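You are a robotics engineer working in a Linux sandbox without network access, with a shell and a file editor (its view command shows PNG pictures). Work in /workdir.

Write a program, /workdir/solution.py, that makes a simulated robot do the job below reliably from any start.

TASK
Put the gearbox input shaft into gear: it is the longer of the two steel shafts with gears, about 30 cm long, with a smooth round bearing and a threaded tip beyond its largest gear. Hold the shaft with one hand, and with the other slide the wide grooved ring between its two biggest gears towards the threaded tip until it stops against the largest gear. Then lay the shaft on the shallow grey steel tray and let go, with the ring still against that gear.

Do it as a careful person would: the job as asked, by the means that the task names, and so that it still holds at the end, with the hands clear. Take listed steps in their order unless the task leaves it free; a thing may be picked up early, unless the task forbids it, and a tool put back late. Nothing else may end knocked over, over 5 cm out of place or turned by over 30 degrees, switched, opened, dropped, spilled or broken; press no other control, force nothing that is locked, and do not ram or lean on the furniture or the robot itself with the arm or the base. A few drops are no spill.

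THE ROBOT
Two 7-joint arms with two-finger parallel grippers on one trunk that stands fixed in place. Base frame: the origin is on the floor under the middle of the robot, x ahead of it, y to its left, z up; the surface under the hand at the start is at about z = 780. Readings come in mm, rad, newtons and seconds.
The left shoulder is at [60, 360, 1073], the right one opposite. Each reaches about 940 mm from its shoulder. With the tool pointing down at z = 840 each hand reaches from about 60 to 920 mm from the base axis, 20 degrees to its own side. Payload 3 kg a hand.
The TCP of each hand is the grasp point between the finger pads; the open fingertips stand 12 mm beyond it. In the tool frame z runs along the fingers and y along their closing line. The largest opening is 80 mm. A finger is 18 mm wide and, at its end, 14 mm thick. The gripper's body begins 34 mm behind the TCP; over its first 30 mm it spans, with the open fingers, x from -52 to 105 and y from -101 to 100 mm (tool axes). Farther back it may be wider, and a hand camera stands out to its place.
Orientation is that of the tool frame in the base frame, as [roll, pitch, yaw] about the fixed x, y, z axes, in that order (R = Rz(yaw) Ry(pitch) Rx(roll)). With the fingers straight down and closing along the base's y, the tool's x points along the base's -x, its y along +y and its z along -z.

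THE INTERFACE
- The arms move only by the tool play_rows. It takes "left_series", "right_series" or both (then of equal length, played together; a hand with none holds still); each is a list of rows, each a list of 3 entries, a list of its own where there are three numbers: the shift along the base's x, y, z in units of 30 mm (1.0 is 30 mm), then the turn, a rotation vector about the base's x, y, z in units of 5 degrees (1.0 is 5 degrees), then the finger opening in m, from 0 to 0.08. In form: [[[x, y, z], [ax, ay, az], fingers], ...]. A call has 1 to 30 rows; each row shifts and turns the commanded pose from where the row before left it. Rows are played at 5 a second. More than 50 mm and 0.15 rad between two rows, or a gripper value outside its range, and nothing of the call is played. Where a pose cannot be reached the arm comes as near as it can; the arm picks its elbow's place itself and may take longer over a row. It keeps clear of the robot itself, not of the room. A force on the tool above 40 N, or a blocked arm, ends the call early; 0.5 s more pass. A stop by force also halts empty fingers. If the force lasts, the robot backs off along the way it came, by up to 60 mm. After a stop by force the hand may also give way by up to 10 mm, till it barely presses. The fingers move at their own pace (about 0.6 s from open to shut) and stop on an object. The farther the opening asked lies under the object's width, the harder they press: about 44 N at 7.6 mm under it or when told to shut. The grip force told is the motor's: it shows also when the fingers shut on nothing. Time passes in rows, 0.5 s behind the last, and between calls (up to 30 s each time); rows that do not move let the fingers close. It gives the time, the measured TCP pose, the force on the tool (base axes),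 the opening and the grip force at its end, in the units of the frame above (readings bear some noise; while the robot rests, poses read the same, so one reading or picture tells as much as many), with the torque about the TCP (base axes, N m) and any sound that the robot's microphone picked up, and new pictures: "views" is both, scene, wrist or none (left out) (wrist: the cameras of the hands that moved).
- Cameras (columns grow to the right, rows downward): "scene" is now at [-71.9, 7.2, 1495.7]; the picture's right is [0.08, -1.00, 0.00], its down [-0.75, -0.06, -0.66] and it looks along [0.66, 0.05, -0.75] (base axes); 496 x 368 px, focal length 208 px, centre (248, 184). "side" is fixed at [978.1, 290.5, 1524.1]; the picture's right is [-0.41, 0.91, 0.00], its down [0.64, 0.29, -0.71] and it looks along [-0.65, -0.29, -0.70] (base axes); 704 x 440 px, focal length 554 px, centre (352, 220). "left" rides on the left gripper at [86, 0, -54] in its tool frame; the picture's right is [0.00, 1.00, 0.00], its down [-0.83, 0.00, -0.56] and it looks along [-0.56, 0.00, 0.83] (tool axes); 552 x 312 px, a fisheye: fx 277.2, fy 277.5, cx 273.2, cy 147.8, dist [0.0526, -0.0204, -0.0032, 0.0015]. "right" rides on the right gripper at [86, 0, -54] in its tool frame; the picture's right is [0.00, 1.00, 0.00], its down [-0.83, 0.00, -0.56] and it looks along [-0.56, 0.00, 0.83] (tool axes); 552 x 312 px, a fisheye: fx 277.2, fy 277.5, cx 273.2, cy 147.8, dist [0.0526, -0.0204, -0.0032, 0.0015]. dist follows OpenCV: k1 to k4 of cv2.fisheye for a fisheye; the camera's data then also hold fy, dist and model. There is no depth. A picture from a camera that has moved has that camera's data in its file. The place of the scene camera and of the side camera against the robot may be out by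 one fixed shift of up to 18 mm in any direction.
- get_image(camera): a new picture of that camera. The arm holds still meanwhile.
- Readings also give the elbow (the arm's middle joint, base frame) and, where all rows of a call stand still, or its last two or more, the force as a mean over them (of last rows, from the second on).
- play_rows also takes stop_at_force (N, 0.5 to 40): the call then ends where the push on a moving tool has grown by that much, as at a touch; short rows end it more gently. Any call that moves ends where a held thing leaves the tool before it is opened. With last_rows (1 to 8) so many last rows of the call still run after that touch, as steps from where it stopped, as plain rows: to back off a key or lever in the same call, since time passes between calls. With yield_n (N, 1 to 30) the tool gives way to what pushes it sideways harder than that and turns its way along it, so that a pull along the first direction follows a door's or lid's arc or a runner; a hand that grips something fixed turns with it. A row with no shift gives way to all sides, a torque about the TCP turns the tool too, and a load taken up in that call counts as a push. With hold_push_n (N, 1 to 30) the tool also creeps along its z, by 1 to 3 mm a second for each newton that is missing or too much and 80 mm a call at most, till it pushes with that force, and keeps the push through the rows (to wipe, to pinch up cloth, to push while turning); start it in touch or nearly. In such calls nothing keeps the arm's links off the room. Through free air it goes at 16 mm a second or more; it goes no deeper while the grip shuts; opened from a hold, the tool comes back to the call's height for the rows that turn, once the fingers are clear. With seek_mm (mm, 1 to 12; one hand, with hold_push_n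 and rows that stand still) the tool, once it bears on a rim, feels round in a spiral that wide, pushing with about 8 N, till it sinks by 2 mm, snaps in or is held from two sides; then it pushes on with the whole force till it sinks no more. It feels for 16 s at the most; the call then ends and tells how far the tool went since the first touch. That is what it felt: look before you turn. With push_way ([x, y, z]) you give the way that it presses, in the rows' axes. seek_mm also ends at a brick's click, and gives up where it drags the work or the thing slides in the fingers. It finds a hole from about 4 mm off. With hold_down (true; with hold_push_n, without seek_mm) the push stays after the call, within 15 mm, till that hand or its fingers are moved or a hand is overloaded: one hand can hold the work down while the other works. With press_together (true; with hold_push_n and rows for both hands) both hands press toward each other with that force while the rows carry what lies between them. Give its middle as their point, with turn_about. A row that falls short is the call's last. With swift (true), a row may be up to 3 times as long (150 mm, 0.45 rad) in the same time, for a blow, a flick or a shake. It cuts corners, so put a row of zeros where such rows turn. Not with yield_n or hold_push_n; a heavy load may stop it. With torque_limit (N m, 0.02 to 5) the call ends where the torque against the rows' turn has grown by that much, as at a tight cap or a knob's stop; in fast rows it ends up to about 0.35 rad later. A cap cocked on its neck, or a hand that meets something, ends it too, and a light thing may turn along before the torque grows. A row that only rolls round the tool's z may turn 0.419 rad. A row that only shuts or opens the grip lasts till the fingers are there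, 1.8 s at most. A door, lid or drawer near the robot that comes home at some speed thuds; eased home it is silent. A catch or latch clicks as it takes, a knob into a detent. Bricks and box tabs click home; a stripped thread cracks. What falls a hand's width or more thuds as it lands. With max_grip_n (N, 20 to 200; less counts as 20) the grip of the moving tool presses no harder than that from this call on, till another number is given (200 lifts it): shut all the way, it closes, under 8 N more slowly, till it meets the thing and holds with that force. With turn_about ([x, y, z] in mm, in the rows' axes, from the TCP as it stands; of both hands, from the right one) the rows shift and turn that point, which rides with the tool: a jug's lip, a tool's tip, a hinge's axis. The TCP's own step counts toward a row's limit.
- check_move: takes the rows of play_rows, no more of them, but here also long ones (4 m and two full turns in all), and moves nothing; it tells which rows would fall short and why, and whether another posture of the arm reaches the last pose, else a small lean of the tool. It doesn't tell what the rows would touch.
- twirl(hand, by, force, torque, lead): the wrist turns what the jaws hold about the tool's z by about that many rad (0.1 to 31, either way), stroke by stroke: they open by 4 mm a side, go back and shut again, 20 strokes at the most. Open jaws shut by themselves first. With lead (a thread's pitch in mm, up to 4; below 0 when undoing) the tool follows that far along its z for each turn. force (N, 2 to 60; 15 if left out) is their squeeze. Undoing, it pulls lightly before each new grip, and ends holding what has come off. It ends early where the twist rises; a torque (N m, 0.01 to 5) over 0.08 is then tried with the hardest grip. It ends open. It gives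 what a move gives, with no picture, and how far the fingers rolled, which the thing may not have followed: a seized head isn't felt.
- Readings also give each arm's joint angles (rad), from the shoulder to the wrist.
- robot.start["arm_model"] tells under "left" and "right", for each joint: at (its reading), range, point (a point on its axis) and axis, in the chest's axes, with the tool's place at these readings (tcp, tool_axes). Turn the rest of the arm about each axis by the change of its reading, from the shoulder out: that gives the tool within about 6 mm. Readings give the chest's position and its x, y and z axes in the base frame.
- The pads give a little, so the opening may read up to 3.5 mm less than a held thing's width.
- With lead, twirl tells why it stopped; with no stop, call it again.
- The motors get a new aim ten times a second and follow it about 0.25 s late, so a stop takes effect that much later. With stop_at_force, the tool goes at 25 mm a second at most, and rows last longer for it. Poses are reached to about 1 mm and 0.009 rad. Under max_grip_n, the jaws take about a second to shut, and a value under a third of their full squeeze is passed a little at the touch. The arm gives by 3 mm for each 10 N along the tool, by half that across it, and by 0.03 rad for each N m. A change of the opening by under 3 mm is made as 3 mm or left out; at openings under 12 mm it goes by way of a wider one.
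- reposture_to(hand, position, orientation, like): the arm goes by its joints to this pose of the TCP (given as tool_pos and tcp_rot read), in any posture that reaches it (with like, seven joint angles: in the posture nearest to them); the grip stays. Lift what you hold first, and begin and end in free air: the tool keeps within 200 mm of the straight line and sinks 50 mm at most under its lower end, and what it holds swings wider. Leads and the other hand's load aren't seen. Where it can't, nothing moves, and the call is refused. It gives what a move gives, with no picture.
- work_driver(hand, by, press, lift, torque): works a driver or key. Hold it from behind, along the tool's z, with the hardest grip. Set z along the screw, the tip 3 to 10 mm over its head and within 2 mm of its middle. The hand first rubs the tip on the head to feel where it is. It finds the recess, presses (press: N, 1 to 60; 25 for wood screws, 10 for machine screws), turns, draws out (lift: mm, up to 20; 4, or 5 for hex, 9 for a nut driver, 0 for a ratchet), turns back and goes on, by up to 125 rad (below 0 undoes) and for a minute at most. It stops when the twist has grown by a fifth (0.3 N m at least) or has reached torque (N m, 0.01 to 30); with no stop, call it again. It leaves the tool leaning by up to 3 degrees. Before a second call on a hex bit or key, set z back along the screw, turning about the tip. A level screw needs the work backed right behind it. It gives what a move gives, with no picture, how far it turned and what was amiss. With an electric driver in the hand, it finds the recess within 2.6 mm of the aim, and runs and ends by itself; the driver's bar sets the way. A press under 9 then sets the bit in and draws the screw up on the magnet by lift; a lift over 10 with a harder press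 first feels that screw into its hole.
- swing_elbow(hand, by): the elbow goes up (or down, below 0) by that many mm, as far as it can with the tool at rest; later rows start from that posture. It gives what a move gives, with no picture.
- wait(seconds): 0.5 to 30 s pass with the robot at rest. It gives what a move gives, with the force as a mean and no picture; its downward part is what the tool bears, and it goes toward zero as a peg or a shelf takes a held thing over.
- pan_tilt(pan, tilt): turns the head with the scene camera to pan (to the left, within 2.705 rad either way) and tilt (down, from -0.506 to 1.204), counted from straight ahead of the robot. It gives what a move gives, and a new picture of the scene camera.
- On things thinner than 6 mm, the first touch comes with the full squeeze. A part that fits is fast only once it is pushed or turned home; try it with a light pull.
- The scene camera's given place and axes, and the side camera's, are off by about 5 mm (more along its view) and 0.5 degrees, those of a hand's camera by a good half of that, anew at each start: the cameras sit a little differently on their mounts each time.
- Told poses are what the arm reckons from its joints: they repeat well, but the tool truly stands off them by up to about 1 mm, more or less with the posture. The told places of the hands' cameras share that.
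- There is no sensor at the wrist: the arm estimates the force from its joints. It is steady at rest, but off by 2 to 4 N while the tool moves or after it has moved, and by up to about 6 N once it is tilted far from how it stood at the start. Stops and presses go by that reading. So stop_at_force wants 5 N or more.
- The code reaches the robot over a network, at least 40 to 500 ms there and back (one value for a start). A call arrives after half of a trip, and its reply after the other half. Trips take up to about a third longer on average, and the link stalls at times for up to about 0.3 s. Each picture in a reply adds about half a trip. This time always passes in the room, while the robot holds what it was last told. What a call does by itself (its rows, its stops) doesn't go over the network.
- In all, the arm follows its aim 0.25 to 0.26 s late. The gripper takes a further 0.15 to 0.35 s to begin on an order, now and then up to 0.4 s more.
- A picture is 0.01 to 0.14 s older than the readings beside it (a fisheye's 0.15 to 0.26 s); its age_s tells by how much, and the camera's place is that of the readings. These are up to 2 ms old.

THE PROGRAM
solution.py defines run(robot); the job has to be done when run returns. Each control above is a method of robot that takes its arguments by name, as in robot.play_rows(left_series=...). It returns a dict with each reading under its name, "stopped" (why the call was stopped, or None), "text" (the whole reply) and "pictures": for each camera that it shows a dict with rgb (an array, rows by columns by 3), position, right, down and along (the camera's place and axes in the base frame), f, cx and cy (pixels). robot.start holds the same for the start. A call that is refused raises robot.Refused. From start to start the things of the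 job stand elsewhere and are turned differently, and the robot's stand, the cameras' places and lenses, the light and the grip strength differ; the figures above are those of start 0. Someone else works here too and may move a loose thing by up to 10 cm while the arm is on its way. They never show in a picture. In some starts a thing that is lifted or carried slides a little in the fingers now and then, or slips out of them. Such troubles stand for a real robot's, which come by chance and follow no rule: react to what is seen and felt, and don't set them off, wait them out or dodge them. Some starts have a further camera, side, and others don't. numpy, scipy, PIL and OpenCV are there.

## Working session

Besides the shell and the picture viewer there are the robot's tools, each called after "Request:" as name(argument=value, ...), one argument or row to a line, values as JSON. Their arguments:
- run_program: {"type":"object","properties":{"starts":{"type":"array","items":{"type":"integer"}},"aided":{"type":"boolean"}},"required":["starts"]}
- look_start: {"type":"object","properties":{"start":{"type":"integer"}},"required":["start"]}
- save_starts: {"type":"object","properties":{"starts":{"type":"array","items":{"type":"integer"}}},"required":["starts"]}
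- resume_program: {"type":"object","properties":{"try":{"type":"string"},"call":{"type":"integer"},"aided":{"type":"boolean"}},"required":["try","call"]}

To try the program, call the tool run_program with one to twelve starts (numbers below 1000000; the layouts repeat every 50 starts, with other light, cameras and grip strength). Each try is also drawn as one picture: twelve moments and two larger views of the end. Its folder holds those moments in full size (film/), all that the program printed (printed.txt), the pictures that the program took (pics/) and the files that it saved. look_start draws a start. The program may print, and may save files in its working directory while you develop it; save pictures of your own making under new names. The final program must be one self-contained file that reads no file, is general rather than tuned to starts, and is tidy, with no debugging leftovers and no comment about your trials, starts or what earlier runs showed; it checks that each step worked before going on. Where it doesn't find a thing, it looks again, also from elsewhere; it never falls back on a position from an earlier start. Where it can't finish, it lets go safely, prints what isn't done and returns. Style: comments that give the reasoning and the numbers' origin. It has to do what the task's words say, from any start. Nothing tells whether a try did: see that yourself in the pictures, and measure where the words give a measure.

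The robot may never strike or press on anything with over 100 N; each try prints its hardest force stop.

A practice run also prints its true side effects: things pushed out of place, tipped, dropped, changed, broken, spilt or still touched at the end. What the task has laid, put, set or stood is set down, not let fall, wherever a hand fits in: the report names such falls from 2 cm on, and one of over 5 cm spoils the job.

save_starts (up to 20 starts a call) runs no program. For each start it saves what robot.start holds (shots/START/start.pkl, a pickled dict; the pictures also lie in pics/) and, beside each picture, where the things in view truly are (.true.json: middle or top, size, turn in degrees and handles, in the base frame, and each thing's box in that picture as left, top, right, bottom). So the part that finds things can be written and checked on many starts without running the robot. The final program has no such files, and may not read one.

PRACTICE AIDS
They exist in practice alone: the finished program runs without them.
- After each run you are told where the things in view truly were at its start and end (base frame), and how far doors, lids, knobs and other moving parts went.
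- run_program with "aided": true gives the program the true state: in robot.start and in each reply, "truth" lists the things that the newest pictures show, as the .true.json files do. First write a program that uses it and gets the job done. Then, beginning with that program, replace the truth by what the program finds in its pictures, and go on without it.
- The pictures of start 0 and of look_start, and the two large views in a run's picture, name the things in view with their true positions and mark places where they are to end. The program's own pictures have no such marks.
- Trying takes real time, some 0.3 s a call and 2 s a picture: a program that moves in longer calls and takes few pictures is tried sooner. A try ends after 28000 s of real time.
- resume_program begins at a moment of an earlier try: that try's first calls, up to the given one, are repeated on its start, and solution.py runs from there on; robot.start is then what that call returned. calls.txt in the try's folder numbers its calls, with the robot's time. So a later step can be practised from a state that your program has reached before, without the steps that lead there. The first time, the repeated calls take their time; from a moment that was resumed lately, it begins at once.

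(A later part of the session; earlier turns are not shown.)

```bash
cd /workdir/dev; ls; cat mk.sh; wc -l p_*.py; cat p_head.py p_motion.py
```

```text
aid.py
aid_truth.py
brief.sh
data.py
e1.py
e10.py
e11.py
e12.py
e2.py
e3.py
e4.py
e5.py
e6.py
e7.py
e8.py
e9.py
ev.sh
geo.py
inj_cfg.py
inject.py
keep
lib0.py
lib1.py
mk.sh
old
p_head.py
p_job.py
p_motion.py
p_vision.py
reachmap.py
sag.py
sheet.py
tags.py
tr.sh
v1.py
v10.py
v11.py
v12.py
v13.py
v14.py
v15.py
v16.py
v17.py
v2.py
v3.py
v4.py
v5.py
v6.py
v7.py
v8.py
v9.py
vv.py
#!/bin/bash
# mk.sh truth | spy | final
cd /workdir
case $1 in
truth) cat dev/p_head.py dev/p_motion.py dev/p_job.py dev/aid.py dev/aid_truth.py > solution.py;;
spy) cat dev/p_head.py dev/p_vision.py dev/p_motion.py dev/p_job.py dev/aid.py $2 > solution.py;;
final) cat dev/p_head.py dev/p_vision.py dev/p_motion.py dev/p_job.py > solution.py;;
esac
python -m py_compile solution.py
  141 p_head.py
  322 p_job.py
  183 p_motion.py
  265 p_vision.py
  911 total
"""Put the gearbox input shaft into gear and lay it on the steel tray.

The program works in rounds. Each round looks at the shaft and does the step that is still missing:
  1. The left hand holds the shaft by the journal at its threaded end. The right hand straddles the
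     third gear with half-open fingers, like a shift fork, and pushes the ring against the largest gear.
  2. Both hands take the shaft by its ends and lay it lengthwise on the tray. It weighs about 20 N,
     which is all that the pads of one weak grip hold by friction, so one hand does not carry it.
A step that goes wrong sets the shaft down and lets go; the next round starts from what is then seen.

Lengths are in mm, angles in degrees and forces in N. Places along the shaft are counted from the
middle of the ring in neutral, towards the threaded tip.
"""
from typing import NamedTuple

import cv2
import numpy as np
from scipy import fft, ndimage, optimize
from scipy.spatial.transform import Rotation

LEFT, RIGHT = "left", "right"
HANDS = (LEFT, RIGHT)
UP = np.array([0.0, 0.0, 1.0])
BENCH = 780.0

# The shaft as a row of cylinders, measured in close pictures: (from, to, radius, angle of the teeth
# to the axis or None where it is smooth).
SHAFT_PARTS = [
    (-203.5, -188, 7.5, None),                                # pilot
    (-188, -162, 10, 0), (-162, -136, 9.5, None),             # clutch spline and journal
    (-136, -122, 23.5, None), (-122, -97, 13.5, None),        # front bearing and journal
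    (-97, -80.5, 24.5, 25), (-80.5, -72, 12, None),           # first gear
    (-72, -60, 17.5, 0), (-60, -47, 12, None),                # reverse gear
    (-47, -31.5, 30, 25),                                     # second gear
    (-29.5, -16.5, 34, 25), (-16.5, -10, 33, 0),              # third gear and its brass ring
    (15.5, 33.5, 39, 25),                                     # fourth gear, the largest
    (35.5, 50, 29, None), (50, 58.5, 17, None),               # ball bearing and collar
    (58.5, 82, 13, None), (82, 98, 12.5, 0), (98, 113.5, 9.5, None),    # journal, spline and thread
]
RING_PARTS = [(-9.5, -4, 39.5, None), (-4, 4, 35, None), (4, 9.5, 39.5, None)]    # in neutral
RING_RADIUS = 39.5
RING_TRAVEL = 5.0         # from neutral to the largest gear
SHAFT_MIDDLE = -45.0      # half way between its ends
# On a flat top the shaft rests on the ring's back edge and on the front bearing, tip up.
REST_HEIGHT, REST_TILT = 40.0, 7.0
# Heights and tilts on a flat top, with the tail's end or its bearing on the tray's rim, and with the
# ball bearing, the fourth gear or the ring on the rim.
RESTS = [(REST_HEIGHT, REST_TILT), (43, 0), (44, -7), (51, 11), (62, 15), (67, 17)]

TRAY_HALF = np.array([100.0, 75.0])
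TRAY_CORNER = 14.0        # radius of the rim's corners
TRAY_RIM, TRAY_FLOOR = BENCH + 28.0, BENCH + 3.0


class Setback(Exception):
    """A step did not work; it is worth letting go, looking again and starting over."""


def unit(vector):
    return vector / np.linalg.norm(vector)


def wrap(angle, period=360.0):
    return (angle + period / 2) % period - period / 2


def heading(vector):
    return np.degrees(np.arctan2(vector[1], vector[0]))


def direction(yaw, tilt=0.0):
    yaw, tilt = np.radians([yaw, tilt])
    return np.array([np.cos(yaw) * np.cos(tilt), np.sin(yaw) * np.cos(tilt), np.sin(tilt)])


def turned(axis, angle):
    return Rotation.from_euler(axis, angle, degrees=True).as_matrix()


class Shaft(NamedTuple):
    centre: np.ndarray    # the middle of the ring in neutral
    yaw: float            # the way that the threaded tip points
    tilt: float           # tip up

    @property
    def axis(self):
        return direction(self.yaw, self.tilt)

    @property
    def up(self):
        return direction(self.yaw, self.tilt + 90)

    @property
    def frame(self):
        return np.column_stack([self.axis, direction(self.yaw + 90), self.up])

    @property
    def aim(self):
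        """Where to point a camera: at the ring, with both ends in the picture."""
        return self.at(-10)

    @property
    def ends(self):
        return np.array([self.at(-180), self.at(90)])

    def at(self, along):
        return self.centre + self.axis * along

    def moved(self, x, y, turn, z=0.0, rise=0.0):
        """Turns count in half degrees, which move the ends by about a millimetre."""
        return Shaft(self.centre + [x, y, z], self.yaw + turn / 2, self.tilt + rise / 2)

    def distance(self, other):
        """How far the end that differs most lies from the other's."""
        return np.linalg.norm(self.ends - other.ends, axis=1).max()


class Tray(NamedTuple):
    centre: np.ndarray    # at the height of the rim
    yaw: float            # of the long sides

    @property
    def frame(self):
        return np.column_stack([direction(self.yaw), direction(self.yaw + 90), UP])

    @property
    def aim(self):
        return self.centre

    def moved(self, x, y, turn, z=0.0):
        return Tray(self.centre + [x, y, z], self.yaw + turn / 2)

    def distance(self, other):
        """Seen from above; a degree moves the corners by about 2 mm."""
        return np.linalg.norm((self.centre - other.centre)[:2]) + 2 * abs(wrap(self.yaw - other.yaw, 180))

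    def margin(self, point):
        """How far inside the rim a point lies, seen from above."""
        local = (point - self.centre) @ self.frame
        return np.min(TRAY_HALF - np.abs(local[:2]))


# ---------------------------------------------------------------------------------------------
# Moving
# ---------------------------------------------------------------------------------------------
DOWN = np.diag([-1.0, 1.0, -1.0])     # fingers down, closing along y, camera towards the robot
SHOULDER = {LEFT: np.array([60.0, 360.0, 1073.0]), RIGHT: np.array([60.0, -360.0, 1073.0])}
SIDE = {LEFT: 1, RIGHT: -1}           # the arms are mirror images, and so are their joint readings
OUTWARD = {hand: np.array([0.0, side, 0.0]) for hand, side in SIDE.items()}
WRIST_MIDDLE = -45.0                  # the middle of the last joint's range
CAMERA_AT = np.array([86.0, 0.0, -54.0])
CAMERA_ALONG = np.array([-0.5625, 0.0, 0.827])
WIDE_OPEN = 80.0


def hand_turn(yaw, tilt=0.0):
    """Fingers down; a tilt brings the camera, which looks 34 degrees ahead, nearer to the plumb line."""
    return turned("z", yaw) @ turned("y", tilt) @ DOWN


def camera_pose(target, distance, rotation):
    return target - rotation @ (CAMERA_AT + CAMERA_ALONG * distance), rotation


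def grasp_pose(shaft, along, above, lean, roll, camera_to_tip):
    """Jaws across the shaft. The hand leans towards its camera and rolls round the shaft's axis."""
    x = shaft.axis if camera_to_tip else -shaft.axis
    square = np.column_stack([x, np.cross(-shaft.up, x), -shaft.up]) @ turned("x", roll)
    return shaft.at(along) - square[:, 2] * above, square @ turned("y", -lean)


def shifted(pose, offset):
    return pose[0] + offset, pose[1]


def at_heights(goals, heights):
    return {hand: (np.r_[position[:2], heights[hand]], rotation) for hand, (position, rotation) in goals.items()}


def parked(hand):
    """High and to the side, out of the other hand's way."""
    return np.array([450.0, SIDE[hand] * 430, 1100.0]), hand_turn(SIDE[hand] * -35)


class Arms:
    """A path is a list of {hand: (position, rotation)}, one entry a row; it starts from the measured pose."""

    def __init__(self, robot):
        self.robot = robot
        self.reading = robot.start
        self.opening = {hand: WIDE_OPEN for hand in HANDS}

    def pose(self, hand):
        rotation = Rotation.from_euler("xyz", self.reading[hand + "_tcp_rot"]).as_matrix()
        return np.array(self.reading[hand + "_tool_pos"]), rotation

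    def position(self, hand):
        return self.pose(hand)[0]

    def force(self, hand):
        return np.array(self.reading.get(hand + "_mean force", self.reading[hand + "_wrist_force"]))

    def width(self, hand):
        return self.reading[hand + "_gripper_width"]

    def holds(self, hand):
        # The thinnest part of the shaft is 12 mm thick.
        return self.opening[hand] == 0 and self.width(hand) > 9

    def is_at(self, hand, pose, tolerance):
        position, rotation = self.pose(hand)
        return (np.linalg.norm(position - pose[0]) < tolerance
                and Rotation.from_matrix(rotation @ pose[1].T).magnitude() < 0.1)

    def view(self, hand):
        return View(self.robot.get_image(camera=hand)["pictures"][hand])

    # ----- long moves, by the joints

    def swing(self, hand, pose):
        """Tells whether the hand got there.

        Long straight moves let the elbow wander till a joint is at its end. This one ends with the
        elbow up, the arm pointing at the hand and the wrist turned the way round that suits its range.
        """
        if self.is_at(hand, pose, 5):
            return True
        position, rotation = pose
        bearing = heading(position - SHOULDER[hand])
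        wrist = WRIST_MIDDLE + wrap(SIDE[hand] * (heading(-rotation[:, 0]) - bearing) - WRIST_MIDDLE)
        like = np.radians([-SIDE[hand] * bearing, 30, 0, 115, 0, 50, wrist])
        try:
            self.reading = self.robot.reposture_to(
                hand=hand, position=position.tolist(), like=like.tolist(),
                orientation=Rotation.from_matrix(rotation).as_euler("xyz").tolist())
        except self.robot.Refused:
            return False
        return self.is_at(hand, pose, 12)

    def park(self):
        if np.linalg.norm(self.position(LEFT) - self.position(RIGHT)) < 400:
            # Apart before turning, or one hand's camera sweeps into the other hand.
            self.shift({hand: OUTWARD[hand] * 120 + UP * 30 for hand in HANDS}, step=40)
        # One arm may have to make way before the other gets through.
        for hand in (LEFT, RIGHT, LEFT):
            self.swing(hand, parked(hand))

    def make_way_for(self, hand):
        if not all(self.is_at(other, parked(other), 12) for other in HANDS if other != hand):
            self.park()

    # ----- short moves, in straight lines

    def line(self, goals, step=40.0, turn=7.0, start=None):
        legs = {}
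        for hand, (end, end_rotation) in goals.items():
            begin, rotation = start[hand] if start else self.pose(hand)
            legs[hand] = begin, rotation, end - begin, Rotation.from_matrix(end_rotation @ rotation.T).as_rotvec()
        count = int(np.ceil(max(max(np.linalg.norm(shift) / step, np.degrees(np.linalg.norm(spin)) / turn, 1)
                                for _, _, shift, spin in legs.values())))
        return [{hand: (begin + shift * part, Rotation.from_rotvec(spin * part).as_matrix() @ rotation)
                 for hand, (begin, rotation, shift, spin) in legs.items()}
                for part in np.arange(1, count + 1) / count]

    def series(self, path):
        series = {}
        for hand in path[0]:
            poses = [self.pose(hand)] + [entry[hand] for entry in path]
            series[hand + "_series"] = [
                [((new[0] - old[0]) / 30).tolist(),
                 (Rotation.from_matrix(new[1] @ old[1].T).as_rotvec(degrees=True) / 5).tolist(),
                 self.opening[hand] / 1000]
                for old, new in zip(poses, poses[1:])]
        return series

    def can_follow(self, path):
        stride = int(np.ceil(len(path) / 30))
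        return "fall short" not in self.robot.check_move(**self.series(path[::-stride][::-1]))["text"]

    def can_reach(self, *goals):
        """Whether the hands get through these goals, one after the other."""
        path = []
        for goal in goals:
            path += self.line(goal, start=path[-1] if path else None)
        return self.can_follow(path)

    def follow(self, path, rest=2, **options):
        """Plays a path and some rows of rest; tells whether it ran to its end."""
        series = self.series(path + path[-1:] * rest)
        for first in range(0, len(path) + rest, 30):
            rows = {name: rows[first:first + 30] for name, rows in series.items()}
            self.reading = self.robot.play_rows(**rows, **options)
            if self.reading["stopped"] or "out of reach" in self.reading["text"]:
                return False
        return True

    def check_arrival(self, goals, tolerance):
        # The arms also stop short without a word where they come near each other.
        for hand, pose in goals.items():
            if not self.is_at(hand, pose, tolerance):
                raise Setback(f"the {hand} hand did not get to its place")

    def move(self, goals):
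        """Through free air."""
        self.follow(self.line(goals, step=25))
        self.check_arrival(goals, 12)

    def approach(self, hand, pose):
        """The last stretch to the work, slowly. A touch ends it, and is harmless only at the very end."""
        goals = {hand: pose}
        ran = self.follow(self.line(goals, step=5, turn=2), stop_at_force=12)
        self.check_arrival(goals, 7)
        if ran and not self.is_at(hand, pose, 1):
            self.follow(self.line(goals))

    def shift(self, offsets, step=3.0, **options):
        goals = {hand: shifted(self.pose(hand), offset) for hand, offset in offsets.items()}
        return self.follow(self.line(goals, step=step), **options)

    def set_fingers(self, openings):
        self.opening.update(openings)
        # The fingers take up to 0.75 s to begin and 0.6 s to travel.
        self.follow([{hand: self.pose(hand) for hand in openings}], rest=5)
```

```bash
cd /workdir/dev; cat p_job.py
```

```text
# ---------------------------------------------------------------------------------------------
# The job
# ---------------------------------------------------------------------------------------------
# Where the jaws take the shaft, and the widths that they then read (the pads give by up to 3.5 mm).
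TIP_GRIP, TIP_WIDTH = 79.0, (20, 30)        # journal and spline, just clear of the collar
TAIL_GRIP, TAIL_WIDTH = -174.0, (14, 23)    # clutch spline
FORK_START, GEAR_WIDTH = -30.0, (52, 69)    # third gear, 11 mm short of the ring
FORK_OPENING = 71.0       # passes the third gear (66 mm) and catches the ring (79 mm)
FORK_ABOVE = 9.0          # the palm meets the ring when the TCP is 6 mm above the axis
# (lean, roll) of the holding and of the pushing hand. The hands work only 90 mm apart, so they lean
# away from each other; a roll brings each nearer to its own shoulder.
SHIFT_POSTURES = [((30, 0), (10, 0)), ((30, 15), (10, 10)), ((35, 25), (0, 15)), ((20, 25), (20, 0))]
# The same for the two carrying hands. The lean at the tip keeps the hand's body off the large gears.
CARRY_POSTURES = [((18, 0), (0, 0)), ((18, 15), (0, 0)), ((25, 25), (-10, 0))]
# Ways to lay the shaft, best first: (its angle to the tray's long sides, how far the ring lies beyond
# the tray's middle). They bring the rim under thin parts of the shaft, but not under the left fingers.
LAYS = [(0, 8), (12, 8), (-12, 8), (90, 12), (37, 0), (-37, 0)]
CARRY_DEPTH = 3.0         # of the TCP under the axis; at the tail the fingertips then just clear the bench
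# A shaft may slide down in the jaws as far as the fingertips' corners, 15 mm under the TCP. The ring
# then still clears the tray's rim, and a shaft that slips out falls by less than 50 mm. The tail goes
# lower than the tip, much as it lies.
CARRY_HEIGHTS = {LEFT: TRAY_RIM + RING_RADIUS + 15 + 7, RIGHT: TRAY_RIM + RING_RADIUS + 15 - 15}
LAID_HEIGHTS = dict.fromkeys(HANDS, TRAY_FLOOR + RING_RADIUS - CARRY_DEPTH)
FREE_HEIGHT = BENCH + 170     # a TCP this high passes over the shaft and the tools near it

# Places of the left hand for looking over the bench; the right hand takes their mirror images.
SURVEYS = [(510.0, 250.0, 1150.0), (620.0, 200.0, 1100.0), (510.0, 500.0, 1150.0), (400.0, 230.0, 1200.0)]
# From the camera to the thing. The near look just takes in the whole shaft. The far one comes first
# where the survey may have mistaken something tall for it.
NEAR_LOOK, FAR_LOOK = 225.0, 320.0
ROUNDS = 12                   # three do the job; the rest are for setbacks


class Job:
    def __init__(self, robot):
        self.arms = Arms(robot)
        self.shaft = None         # where they were last seen, to aim the next look
        self.tray = None
        self.missed_tray = None   # a place at which the tray did not show under the carried shaft
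        self.in_gear = False
        self.laid = False
        self.setbacks = 0

    # ----- looking

    def leads(self, search, last_seen, least):
        """Places worth a look, and from how far: the last known one, then what each survey suggests."""
        if last_seen:
            yield last_seen, NEAR_LOOK
        for x, y, z in SURVEYS:
            self.arms.park()
            matches = [search(self.arms.view(hand)) for hand in HANDS
                       if self.arms.swing(hand, (np.array([x, SIDE[hand] * y, z]), hand_turn(0, 20)))]
            for thing, agreement in sorted(matches, key=lambda match: -match.agreement):
                if agreement > 0.5 * least:       # fewer edges show from afar
                    yield thing, FAR_LOOK

    def look_at(self, thing, distance):
        """A view from the nearer hand with the thing lying across it, or None if no hand gets there."""
        for hand in (LEFT, RIGHT) if thing.aim[1] > 40 else (RIGHT, LEFT):
            self.arms.make_way_for(hand)
            easy = heading(thing.aim - SHOULDER[hand]) + SIDE[hand] * WRIST_MIDDLE
            for yaw in sorted((thing.yaw - 90, thing.yaw + 90), key=lambda angle: abs(wrap(angle - easy))):
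                if self.arms.swing(hand, camera_pose(thing.aim, distance, hand_turn(yaw, 20))):
                    return self.arms.view(hand)
        return None

    def find(self, name, search, last_seen, least):
        """Follows up leads till a near look has the thing in its middle; gives the thing and that view."""
        for lead, distance in self.leads(search, last_seen, least):
            for _ in range(4):
                view = self.look_at(lead, distance)
                if view is None:
                    break
                thing, agreement = search(view)
                if agreement < (least if distance == NEAR_LOOK else 0.8 * least):
                    break
                if distance == NEAR_LOOK and thing.distance(lead) < 40:
                    return thing, view
                lead, distance = thing, NEAR_LOOK
        raise Setback(f"the {name} was not found")

    def find_shaft(self):
        shaft, view = self.find("shaft", search_shaft, self.shaft, SHAFT_SEEN)
        self.in_gear = ring_is_in_gear(view, shaft)
        if abs(shaft.tilt - REST_TILT) < 2:
            shaft = shaft._replace(tilt=REST_TILT)
        floor = TRAY_FLOOR if self.tray and self.tray.margin(shaft.centre) > 0 else BENCH
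        self.shaft = view.lowered(shaft, gap_under(shaft, floor))

    def find_tray(self):
        self.tray, _ = self.find("tray", search_tray, self.tray, TRAY_SEEN)

    # ----- taking hold

    def hover(self, postures, goals_for):
        """Brings both hands over their grasps, in the first posture that gets them through the work.

        It looks once more from there, for the shaft may have been moved, and returns the grasps.
        """
        arms = self.arms
        arms.park()
        # After every second setback another posture comes first, so that a fault does not just repeat.
        first = self.setbacks // 2 % len(postures)
        for posture in postures[first:] + postures[:first]:
            goals = goals_for(self.shaft, posture)
            over = {hand: shifted(pose, UP * 85) for hand, pose in goals[0].items()}
            # The hands turn while they are still apart, and then come together.
            if (all(arms.swing(hand, shifted(over[hand], UP * 65 + OUTWARD[hand] * 90)) for hand in HANDS)
                    and arms.can_reach(over, *goals)):
                break
        else:
            raise Setback("the two hands do not reach the shaft")
        arms.move(over)
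        shaft = confirm_shaft([arms.view(hand) for hand in HANDS], self.shaft, RING_TRAVEL * self.in_gear)
        if shaft is None:
            raise Setback("the shaft is no longer where it was seen")
        self.shaft = shaft
        grasps = goals_for(shaft, posture)[0]
        arms.move({hand: shifted(pose, UP * 60) for hand, pose in grasps.items()})
        return grasps

    def grip(self, widths):
        self.arms.set_fingers({hand: 0 for hand in widths})
        for hand, (least, most) in widths.items():
            if not least <= self.arms.width(hand) <= most:
                raise Setback(f"the {hand} hand closed to {self.arms.width(hand):.0f} mm, not on its place")

    # ----- sliding the ring

    def shift_ring(self):
        arms = self.arms

        def goals(shaft, posture):
            # The fork ends at -16; the rest of the way to 0 is room for the give of both arms.
            return [{LEFT: grasp_pose(shaft, TIP_GRIP, 0, *posture[0], camera_to_tip=True),
                     RIGHT: grasp_pose(shaft, fork_at, FORK_ABOVE, *posture[1], camera_to_tip=False)}
                    for fork_at in (FORK_START, 0)]

        grasps = self.hover(SHIFT_POSTURES, goals)
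        arms.approach(LEFT, grasps[LEFT])
        self.grip({LEFT: TIP_WIDTH})
        # Raising this end takes the ring off the bench; the arm gives by half of it under the load.
        arms.shift({LEFT: UP * 6})

        # Closing once on the gear centres the fork and proves that it is on the right part.
        arms.approach(RIGHT, shifted(grasps[RIGHT], UP * 2))
        self.grip({RIGHT: GEAR_WIDTH})
        arms.set_fingers({RIGHT: FORK_OPENING})
        self.push_ring(self.shaft.axis)
        self.let_go()

    def push_ring(self, axis):
        """The detent gives at about 14 N, with a click; beyond it the ring stands against the gear."""
        arms = self.arms
        idle = arms.force(RIGHT)
        pushed, clicked, force = 0.0, False, 0.0
        while pushed < 42 and force < (18 if clicked else 30) and arms.holds(LEFT):
            ran = arms.shift({RIGHT: axis * 3}, step=1.5, rest=3)
            pushed += 3
            clicked |= "click" in arms.reading["text"]
            force = (idle - arms.force(RIGHT)) @ axis
            if not ran:
                break
        # The two arms in a row give about 0.45 mm for each newton.
        arms.shift({RIGHT: -axis * (4 + 0.45 * max(force, 0))})
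        if force < 12 and not clicked:
            raise Setback("the fingers did not bear on the ring")

    # ----- carrying

    def held_shaft(self):
        """The shaft as it would lie under the two hands that hold it."""
        tip, tail = self.arms.position(LEFT), self.arms.position(RIGHT)
        yaw = heading(tip - tail)
        centre = tip - direction(yaw) * TIP_GRIP
        return Shaft(np.r_[centre[:2], BENCH + REST_HEIGHT], yaw, 0.0)

    def carry_path(self, stations):
        """Straight up, then both hands as one body through stations (centre, yaw, added lean of the tail hand).

        Each grip is a hinge, so the hands' lean need not follow the shaft's tilt.
        """
        here = self.held_shaft()
        lifted = at_heights({hand: self.arms.pose(hand) for hand in HANDS}, CARRY_HEIGHTS)
        path = self.arms.line(lifted, step=4)
        begin = np.zeros(4)       # the shift along x and y, the turn and the lean so far
        for centre, yaw, lean in stations:
            end = np.r_[(centre - here.centre)[:2], begin[2] + wrap(yaw - here.yaw - begin[2]), lean]
            change = np.abs(end - begin)
            count = int(np.ceil(max(np.hypot(*change[:2]) / 12, change[2:].max() / 2.5, 1)))
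            for x, y, turn, leaning in np.linspace(begin, end, count + 1)[1:]:
                spin = turned("z", turn)
                path.append({hand: (here.centre + [x, y, 0] + spin @ (position - here.centre),
                                    spin @ rotation @ turned("y", -leaning if hand == RIGHT else 0))
                             for hand, (position, rotation) in lifted.items()})
            begin = end
        return path

    def plan_carry(self):
        """A path to over the tray that both arms can follow, down to the tray's floor."""
        here, tray = self.held_shaft(), self.tray
        # The right arm reaches farthest when its end of the shaft points at its shoulder.
        easiest = heading(tray.centre - SHOULDER[RIGHT])
        for across, ahead in LAYS:
            yaw = easiest + wrap(tray.yaw + across - easiest, 180)
            # With the tip turned less than to the left the hands sweep over the tools behind the tray;
            # turned past straight ahead the arms cross.
            if not -5 <= yaw <= 105:
                continue
            goal = tray.centre + direction(yaw) * ahead
            stations = []
            if wrap(here.yaw - 90) > 25:
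                # Turn first, and get away from the bench's edge.
                inward = np.array([90, np.clip(0.3 * (goal[1] - here.centre[1]), 0, 110), 0])
                stations.append((here.centre + inward, 90, 0))
            lean_now = np.degrees(np.arcsin(self.arms.pose(RIGHT)[1][:, 2] @ here.axis))
            for lean in (15, 27):
                path = self.carry_path(stations + [(goal, yaw, lean - lean_now)])
                if self.arms.can_follow(path + [at_heights(path[-1], LAID_HEIGHTS)]):
                    return path
        raise Setback("the two hands do not reach the tray")

    def carry(self, path, widths, **options):
        """Follows a path with the shaft; tells whether it ran to its end."""
        ran = self.arms.follow(path, **options)
        self.shaft = self.held_shaft()
        for hand in HANDS:
            if self.arms.width(hand) < widths[hand] - 4:
                raise Setback(f"the shaft slipped from the {hand} hand")
        return ran

    def carry_to_tray(self):
        arms = self.arms

        def goals(shaft, posture):
            # A shaft that lies steeply tips its gears towards the left hand's body as it comes level.
            lean, roll = np.add(posture[0], [max(shaft.tilt - REST_TILT, 0), 0])
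            return [{LEFT: grasp_pose(shaft, TIP_GRIP, -CARRY_DEPTH, lean, roll, camera_to_tip=True),
                     RIGHT: grasp_pose(shaft, TAIL_GRIP, -CARRY_DEPTH, *posture[1], camera_to_tip=False)}]

        grasps = self.hover(CARRY_POSTURES, goals)
        # Wide enough for the cameras' error, and no wider, in case the tray's rim is near.
        arms.set_fingers({LEFT: 60, RIGHT: 52})
        for hand in HANDS:
            arms.approach(hand, grasps[hand])
        self.grip({LEFT: TIP_WIDTH, RIGHT: TAIL_WIDTH})
        widths = {hand: arms.width(hand) for hand in HANDS}

        path = self.plan_carry()
        if not self.carry(path, widths):
            raise Setback("the carry was stopped")
        arms.check_arrival(path[-1], 12)

        # A tray that was found at the same place again is there, however badly it shows from here.
        found_again = self.missed_tray and self.missed_tray.distance(self.tray) < 15
        if not (found_again or tray_is_under(arms.view(LEFT), self.tray)):
            self.missed_tray = self.tray
            self.carry(path[-2::-1], widths)
            raise Setback("the tray is no longer where it was seen")

        near_floor = {hand: shifted(pose, UP * 4) for hand, pose in at_heights(path[-1], LAID_HEIGHTS).items()}
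        self.carry(arms.line(near_floor, step=4), widths, stop_at_force=12)
        self.let_go()

    # ----- letting go

    def set_down(self):
        """Lowers each holding hand in small steps till it bears nothing any more."""
        arms = self.arms
        for _ in range(40):
            # Under the height at which its end rests on the bench, no hand can be bearing anything.
            loaded = [hand for hand in HANDS if arms.holds(hand) and arms.force(hand)[2] < 0.5
                      and arms.position(hand)[2] > BENCH + 15]
            if not loaded:
                return
            arms.shift({hand: -UP * 2 for hand in loaded}, rest=3)

    def let_go(self):
        arms = self.arms
        self.set_down()
        # No wider than needed, so that the fingers stay clear of the tray's rim.
        arms.set_fingers({hand: float(np.clip(arms.width(hand) + 20, 50, WIDE_OPEN)) for hand in HANDS})
        low = [hand for hand in HANDS if arms.position(hand)[2] < FREE_HEIGHT - 10]
        if low:
            arms.shift({hand: UP * 60 for hand in low}, step=8, rest=0)
        arms.opening.update({hand: WIDE_OPEN for hand in HANDS})
        arms.shift({hand: UP * max(FREE_HEIGHT - arms.position(hand)[2], 0) for hand in HANDS}, step=25, rest=4)

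    # ----- the rounds

    def round(self):
        """Looks, and does the next step; tells whether the job is seen to be done."""
        self.find_shaft()
        if not self.in_gear:
            self.shift_ring()
            return False
        self.find_tray()
        on_tray = min(self.tray.margin(self.shaft.at(along)) for along in (0, SHAFT_MIDDLE)) > 20
        if on_tray and self.laid:
            return True
        self.laid = on_tray       # a shaft that slipped onto the tray gets one try at being laid squarely
        self.carry_to_tray()
        self.laid = True
        return False


def run(robot):
    job = Job(robot)
    for _ in range(ROUNDS):
        try:
            if job.round():
                print("Done: the shaft lies on the tray with the ring against the largest gear.")
                break
        except (Setback, robot.Refused) as setback:
            print(f"Starting over: {setback}.")
            job.setbacks += 1
            job.let_go()
    else:
        print("Not done: " + ("laying the shaft on the tray." if job.in_gear else
                              "sliding the ring against the largest gear, and laying the shaft on the tray."))
    job.arms.park()
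```

```bash
cd /workdir; dev/mk.sh final; cat dev/p_vision.py; cat dev/aid.py
```

```text
# ---------------------------------------------------------------------------------------------
# Seeing
#
# Polished steel mirrors the bench, so its brightness says little. The things are found by the
# directions of their edges instead: outlines, shoulders and gear teeth, laid over the picture.
# A direction is kept as a complex number of twice its angle, which is the same both ways along it.
# ---------------------------------------------------------------------------------------------
# The search covers all of the bench that the hands reach.
GRID_STEP, LAYER_STEP = 3.0, 16.0
GRID_X, GRID_Y = np.arange(200, 1010, GRID_STEP), np.arange(-720, 720, GRID_STEP)
BLURS = (3.0, 1.5, 0.7)       # in pixels; a blurred picture draws a fit in from farther off
CAMERA_ERROR = 14.0           # the most that a camera on its mount puts a thing out of place

# Least agreements of a match. Mirroring steel shows only some of its edges: from close by, the shaft
# agrees with its model by about 0.35 and the tray by 0.6, other things with them by up to 0.2 and 0.35.
SHAFT_SEEN, TRAY_SEEN = 0.25, 0.42


class Edges(NamedTuple):
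    """Short pieces of edge in a thing's own axes."""
    points: np.ndarray
    tangents: np.ndarray
    weights: np.ndarray


class Match(NamedTuple):
    thing: NamedTuple
    agreement: float          # 1 if each edge shows clearly, 0 for a chance picture


def best(matches):
    return max(matches, key=lambda match: match.agreement)


def doubled(directions):
    return (directions / (np.abs(directions) + 1e-9)) ** 2


def sample(image, pixels):
    table = np.atleast_2d(pixels)
    values = cv2.remap(image, table.real.astype(np.float32), table.imag.astype(np.float32), cv2.INTER_LINEAR)
    return values.reshape(pixels.shape + image.shape[2:])


class View:
    """A hand camera's picture, with the direction of the edge at each pixel."""

    def __init__(self, picture):
        self.picture = picture
        self.rgb = picture["rgb"].astype(np.float32)
        self.eye = np.array(picture["position"])
        self.axes = np.array([picture[name] for name in ("right", "down", "along")])
        light = cv2.GaussianBlur(np.log(self.rgb.mean(axis=2) + 25), (0, 0), 0.7)
        dx, dy = (cv2.Sobel(light, cv2.CV_32F, *order, scale=1 / 8) for order in ((1, 0), (0, 1)))
        # The hand's own fingers fill the picture's lower corners.
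        rows, columns = np.indices(light.shape)
        clear = (rows - picture["cy"] < 65) | (np.abs(columns - picture["cx"]) < 80)
        # Any edge that stands out of the grain, about 2.5 % a pixel, counts the same.
        scale = clear / (dx * dx + dy * dy + 0.025 ** 2)
        field = np.dstack([(dy * dy - dx * dx) * scale, -2 * dx * dy * scale])
        self.fields = {blur: cv2.GaussianBlur(field, (0, 0), blur) for blur in BLURS}

    def project(self, points):
        """Places in the fisheye picture, as column + i * row."""
        picture = self.picture
        x, y, z = np.moveaxis((points - self.eye) @ self.axes.T, -1, 0)
        radius = np.hypot(x, y) + 1e-9
        angle = np.arctan2(radius, z)
        scale = angle * np.polyval([*picture["dist"][::-1], 1], angle ** 2) / radius
        return (picture["cx"] + picture["f"] * scale * x) + 1j * (picture["cy"] + picture["fy"] * scale * y)

    def directions(self, points, blur):
        return sample(self.fields[blur], self.project(points)) @ [1, 1j]

    def expected(self, points, tangents):
        return doubled(self.project(points + tangents) - self.project(points))

    def best_places(self, edges, height, yaws, count=6):
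        """Tries edges as seen from above at all places and yaws; gives the best few (centre, yaw).

        Edges at different heights shift against each other in a slanting view, so they go in layers.
        """
        plane = np.stack(np.broadcast_arrays(GRID_X[:, None], GRID_Y, height), axis=-1)
        levels = np.round(edges.points[:, 2] / LAYER_STEP) * LAYER_STEP
        spectra = {}
        for level in np.unique(levels):
            # The picture's rows count downward, so its angles run the other way than the bench's.
            layer = plane + UP * level
            field = self.directions(layer, BLURS[1]).conj() * self.expected(layer, [1, 0, 0])
            # Less its local mean, or any broad patch of parallel lines would match.
            spectra[level] = fft.fft2((field - ndimage.gaussian_filter(field, 3)).astype(np.complex64))
        places = edges.points[:, :2] @ [1, 1j]
        pattern = edges.weights * doubled(edges.tangents[:, :2] @ [1, 1j])
        scores = []
        for spin in np.exp(1j * np.radians(yaws)):
            total = 0
            for level, spectrum in spectra.items():
                cells, template = np.round(places[levels == level] * spin / GRID_STEP), np.zeros_like(spectrum)
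                np.add.at(template, (cells.real.astype(int), cells.imag.astype(int)),
                          pattern[levels == level] * spin ** 2)
                total = total + spectrum * fft.fft2(template).conj()
            scores.append(fft.ifft2(total).real)
        scores, found = np.array(scores), []
        for _ in range(count):
            turn, row, column = np.unravel_index(scores.argmax(), scores.shape)
            found.append((plane[row, column], float(yaws[turn])))
            nearby = (turn + np.arange(-3, 4)) % len(yaws)
            scores[nearby, max(row - 3, 0):row + 4, max(column - 3, 0):column + 4] = 0
        return found

    def fit(self, thing, edges, freedoms, blurs=BLURS):
        """Moves a thing, by the first so many arguments of its moved(), till its edges lie on the picture's."""
        expected = self.expected(thing.centre + edges.points @ thing.frame.T, edges.tangents @ thing.frame.T)
        weights = expected.conj() * edges.weights / edges.weights.sum()

        def agreement(change, blur):
            moved = thing.moved(*change)
            return (self.directions(moved.centre + edges.points @ moved.frame.T, blur) @ weights).real

        def misfit(change, blur):
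            # A leash keeps the fit from running off to something else.
            return (np.linalg.norm(change) / 70) ** 4 - agreement(change, blur)

        change = np.zeros(freedoms)
        for blur in blurs:
            steps = change + np.vstack([np.zeros(freedoms), np.eye(freedoms) * 1.5 * blur])
            change = optimize.minimize(misfit, change, args=(blur,), method="Nelder-Mead",
                                       options={"initial_simplex": steps, "xatol": 0.1, "fatol": 1e-3}).x
        return Match(thing.moved(*change), agreement(change, blurs[-1]))

    def lowered(self, thing, drop):
        """A camera's place is least sure along its view, so a known height is met by sliding that way."""
        along = self.axes[2]
        if abs(drop) > CAMERA_ERROR:
            return thing
        return thing._replace(centre=thing.centre - along * drop / along[2])


# ----- the shaft

def shaft_parts(travel):
    return SHAFT_PARTS + [(start + travel, end + travel, *rest) for start, end, *rest in RING_PARTS]


def shaft_edges(eye, travel, step=2.0):
    """The edges that can be seen from a place in the shaft's own axes."""
    parts, distance, facing = shaft_parts(travel), np.hypot(*eye[1:]), np.arctan2(eye[2], eye[1])
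    groups = []   # each: place along the shaft, radius, angle round it, the edge's angle to the axis, weight
    for start, end, radius, teeth in parts:
        along = np.arange(start + step / 2, end, step)[:, None]
        outline = facing + np.array([-1, 1]) * np.arccos(min(radius / distance, 1))
        face = facing + np.arange(-0.9, 0.9, 2 * step / radius)
        groups.append((along, radius, outline, 0, 1.0))
        groups.append((np.array([[start], [end]]), radius, np.arange(0, 2 * np.pi, step / radius), 90, 0.7))
        if teeth is not None:
            groups.append((along, radius - 1, face, teeth, 1.0))
        else:
            # Smooth parts show faint streaks of light along them, the ring grooves round it.
            groups.append((along, radius, face, 90 if radius > 34 else 0, 0.3))
    along, radius, angle, slant, weights = np.hstack(
        [np.reshape(np.broadcast_arrays(*group), (5, -1)) for group in groups])
    slant = np.radians(slant)
    points = np.column_stack([along, radius * np.cos(angle), radius * np.sin(angle)])
    tangents = np.column_stack([np.cos(slant), -np.sin(slant) * np.sin(angle), np.sin(slant) * np.cos(angle)])

    # An edge is hidden if the line of sight runs through one of the parts.
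    sight = (eye - points) / np.linalg.norm(eye - points, axis=1, keepdims=True)
    rays = points[:, None] + sight[:, None] * np.arange(2, 90, 3.0)[:, None]
    along, off_axis = rays[..., 0], np.hypot(rays[..., 1], rays[..., 2])
    seen = ~np.any([(along > start - 1) & (along < end + 1) & (off_axis < radius - 1.2)
                    for start, end, radius, _ in parts], axis=(0, 2))
    return Edges(points[seen], tangents[seen], weights[seen])


def fit_shaft(view, guess, travel=RING_TRAVEL / 2, freedoms=5, blurs=BLURS):
    return view.fit(guess, shaft_edges((view.eye - guess.centre) @ guess.frame, travel), freedoms, blurs)


def search_shaft(view):
    edges = shaft_edges(UP * 1000, RING_TRAVEL / 2)
    match = best(fit_shaft(view, Shaft(centre, yaw, REST_TILT / 2))
                 for centre, yaw in view.best_places(edges, BENCH + REST_HEIGHT, np.arange(0, 360, 4)))
    # Tilt shows only faintly from above, so the other ways that it can lie are tried along the line of sight.
    sight = match.thing.centre - view.eye
    others = [Shaft(view.eye + sight * (BENCH + height - view.eye[2]) / sight[2], match.thing.yaw, tilt)
              for height, tilt in RESTS]
    match = best([match] + [fit_shaft(view, other) for other in others])
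    return fit_shaft(view, match.thing, blurs=BLURS[1:])


def ring_is_in_gear(view, shaft):
    """By two signs: the place at which the ring's edges fit, and the brass ring that it covers in gear."""
    neutral, engaged = (fit_shaft(view, shaft, travel, blurs=BLURS[-1:]) for travel in (0, RING_TRAVEL))
    shaft = best([neutral, engaged]).thing
    _, y, z = (view.eye - shaft.centre) @ shaft.frame
    face = np.arctan2(z, y) + np.linspace(-0.8, 0.8, 33)

    def yellowness(start, end):
        points = np.stack(np.broadcast_arrays(np.arange(start, end + 1.0)[:, None],
                                              33 * np.cos(face), 33 * np.sin(face)), axis=-1)
        colours = sample(view.rgb, view.project(shaft.centre + points @ shaft.frame.T)).mean(axis=1) + 10
        return np.log(colours[:, :2].mean(axis=1) / colours[:, 2])

    # Brass is about 0.18 yellower than the steel ring beside it, in any light, and the right place of
    # the ring agrees better by about 0.02. So scaled, each sign is about +1 in gear and -1 in neutral.
    brass = yellowness(11, 14).mean() - np.median(yellowness(-6, 6))
    return (engaged.agreement - neutral.agreement) / 0.02 + (1 - brass / 0.09) > 0


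def gap_under(shaft, floor):
    return min(shaft.at(end)[2] - radius for *ends, radius, _ in shaft_parts(0) for end in ends) - floor


def confirm_shaft(views, shaft, travel):
    """The shaft at the mean of all sightings, or None if no view shows it where it was."""
    rows, shifts = [np.eye(2)], [np.zeros(2)]
    for view in views:
        seen, agreement = fit_shaft(view, shaft, travel, freedoms=4)
        across = view.axes[:2]
        if agreement > SHAFT_SEEN and np.abs((seen.ends - shaft.ends) @ across.T).max() < CAMERA_ERROR:
            rows.append(across[:, :2])
            shifts.append(across @ (seen.centre - shaft.centre))
    if len(rows) == 1:
        return None
    return shaft.moved(*np.linalg.lstsq(np.vstack(rows), np.hstack(shifts), rcond=None)[0], turn=0)


# ----- the tray

def tray_edges(step=2.0):
    """Rounded rectangles: the outer and the inner side of the rolled rim, and the foot of the wall."""
    pieces = []   # each: place, direction, height
    for grown, height in (3.5, -2), (-1.5, -1), (-1.5, -26):
        radius = TRAY_CORNER + grown
        arc = np.exp(1j * np.arange(0, np.pi / 2, step / radius))
        for side in range(4):
            reach, half = np.roll(TRAY_HALF, side) - TRAY_CORNER
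            across = np.arange(-half, half, step)
            places = np.r_[reach + radius + 1j * across, reach + 1j * half + radius * arc]
            pieces.append((places * 1j ** side, np.r_[np.ones(len(across)), arc] * 1j ** (side + 1), height))
    places, directions, heights = np.hstack([np.broadcast_arrays(*piece) for piece in pieces])
    return Edges(np.column_stack([places.real, places.imag, heights.real]),
                 np.column_stack([directions.real, directions.imag, np.zeros(len(places))]), np.ones(len(places)))


def fit_tray(view, guess, edges):
    tray, agreement = view.fit(guess, edges, 4)
    return Match(view.lowered(tray, tray.centre[2] - TRAY_RIM), agreement)


def search_tray(view):
    edges = tray_edges()
    return best(fit_tray(view, Tray(centre, yaw), edges)
                for centre, yaw in view.best_places(edges, TRAY_RIM, np.arange(0, 180, 3)))


def tray_is_under(view, tray):
    """As seen by a hand that holds the shaft, which hides all from 35 pixels below the picture's middle."""
    edges = tray_edges()
    pixels = view.project(tray.centre + edges.points @ tray.frame.T) - complex(view.picture["cx"], view.picture["cy"])
    shown = pixels.imag < np.where(np.abs(pixels.real) < 45, 35, 62)
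    seen, agreement = fit_tray(view, tray, Edges(*(column[shown] for column in edges)))
    return agreement > TRAY_SEEN and seen.distance(tray) < 25




# ---- development wrapper
import pickle, sys
LOG=[]; TRUTH={}
class Spy:
    def __init__(s,robot):
        s._r=robot; s.start=robot.start; s.Refused=robot.Refused; s.f=open('trace.txt','w'); s.take(robot.start); s.n=0
    def take(s,res):
        t=res.get('truth') or []
        for a in (t['things'] if isinstance(t,dict) else t): TRUTH[a['name']]=a
    def __getattr__(s,name):
        def call(**k):
            f=sys._getframe(1); tags=[]
            while f and f.f_code.co_name!='run':
                if not f.f_code.co_name.startswith('<'): tags.append(f.f_code.co_name)
                f=f.f_back
            tag='/'.join(tags[::-1][1:])
            res=getattr(s._r,name)(**k); s.n+=1
            if res.get('pictures'): s.take(res); LOG.append((tag,{q:res[q] for q in('pictures','truth') if q in res}))
            ex=[l[:200] for l in res['text'].split('\n') if not l.startswith(('time_s','left_','right_','chest','head pan','left joints','right joints','truth','stops so far','taken'))]
            line=f'{s.n} {tag}'
            if 'time_s' in res:
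                line+=f" t{res['time_s']}"
                for h in HANDS:
                    if h+'_series' in k or k.get('hand')==h: line+=f" {h[0]}{res[h+'_tool_pos']} F{res[h+'_wrist_force']} w{res[h+'_gripper_width']}/{res[h+'_grasp_force']} j{np.round(res[h+'_joint angles'],2 if name=='reposture_to' else 1).tolist()}"
            if res.get('pictures') and 'synchro sleeve' in TRUTH:
                t=TRUTH['synchro sleeve']; line+=f" T {t['centre']} {t['axis']} {t['now']}"
                t=TRUTH.get('steel parts tray'); line+=f" {t['centre'][:2]} {t['yaw']}" if t else ''
            print(line,*ex,file=s.f,flush=True)
            return res
        return call
def true_shaft(*a):
    t=TRUTH['synchro sleeve']; ax=unit(np.array(t['axis']))
    return Shaft(np.array(t['centre'])-ax*t['now'],heading(ax),np.degrees(np.arcsin(ax[2])))
def true_tray(*a):
    t=TRUTH['steel parts tray']; return Tray(np.r_[t['centre'][:2],TRAY_RIM],t['yaw'])
def note(*a): print('   #',*a,file=SPY.f,flush=True)
def fmt(t): return f"{np.round(t.centre,1).tolist()} {t.yaw:.1f}"+(f" {t.tilt:.1f}" if isinstance(t,Shaft) else '')
def err(t):
    if isinstance(t,Shaft) and 'synchro sleeve' in TRUTH:
        q=true_shaft(); return f" ERR {np.round((t.centre-q.centre)@q.frame,1).tolist()} {wrap(t.yaw-q.yaw):.1f} {t.tilt-q.tilt:.1f}"
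    if isinstance(t,Tray) and 'steel parts tray' in TRUTH:
        q=true_tray(); return f" ERR {np.round(t.centre-q.centre,1).tolist()} {wrap(t.yaw-q.yaw,180):.1f}"
    return ''
def watch(name):
    fn=globals()[name]
    def w(*a,**k):
        r=fn(*a,**k)
        if isinstance(r,Match): note(name,fmt(r.thing),f'{r.agreement:.2f}',err(r.thing))
        elif isinstance(r,Shaft): note(name,fmt(r),err(r),'from',err(a[1]))
        else: note(name,r)
        return r
    globals()[name]=w
for _n in ('search_shaft','search_tray','ring_is_in_gear','confirm_shaft','tray_is_under'): watch(_n)
_run=run
def run(robot):
    global SPY; SPY=Spy(robot)
    try: _run(SPY)
    finally: pickle.dump(LOG,open('log.pkl','wb'))
```

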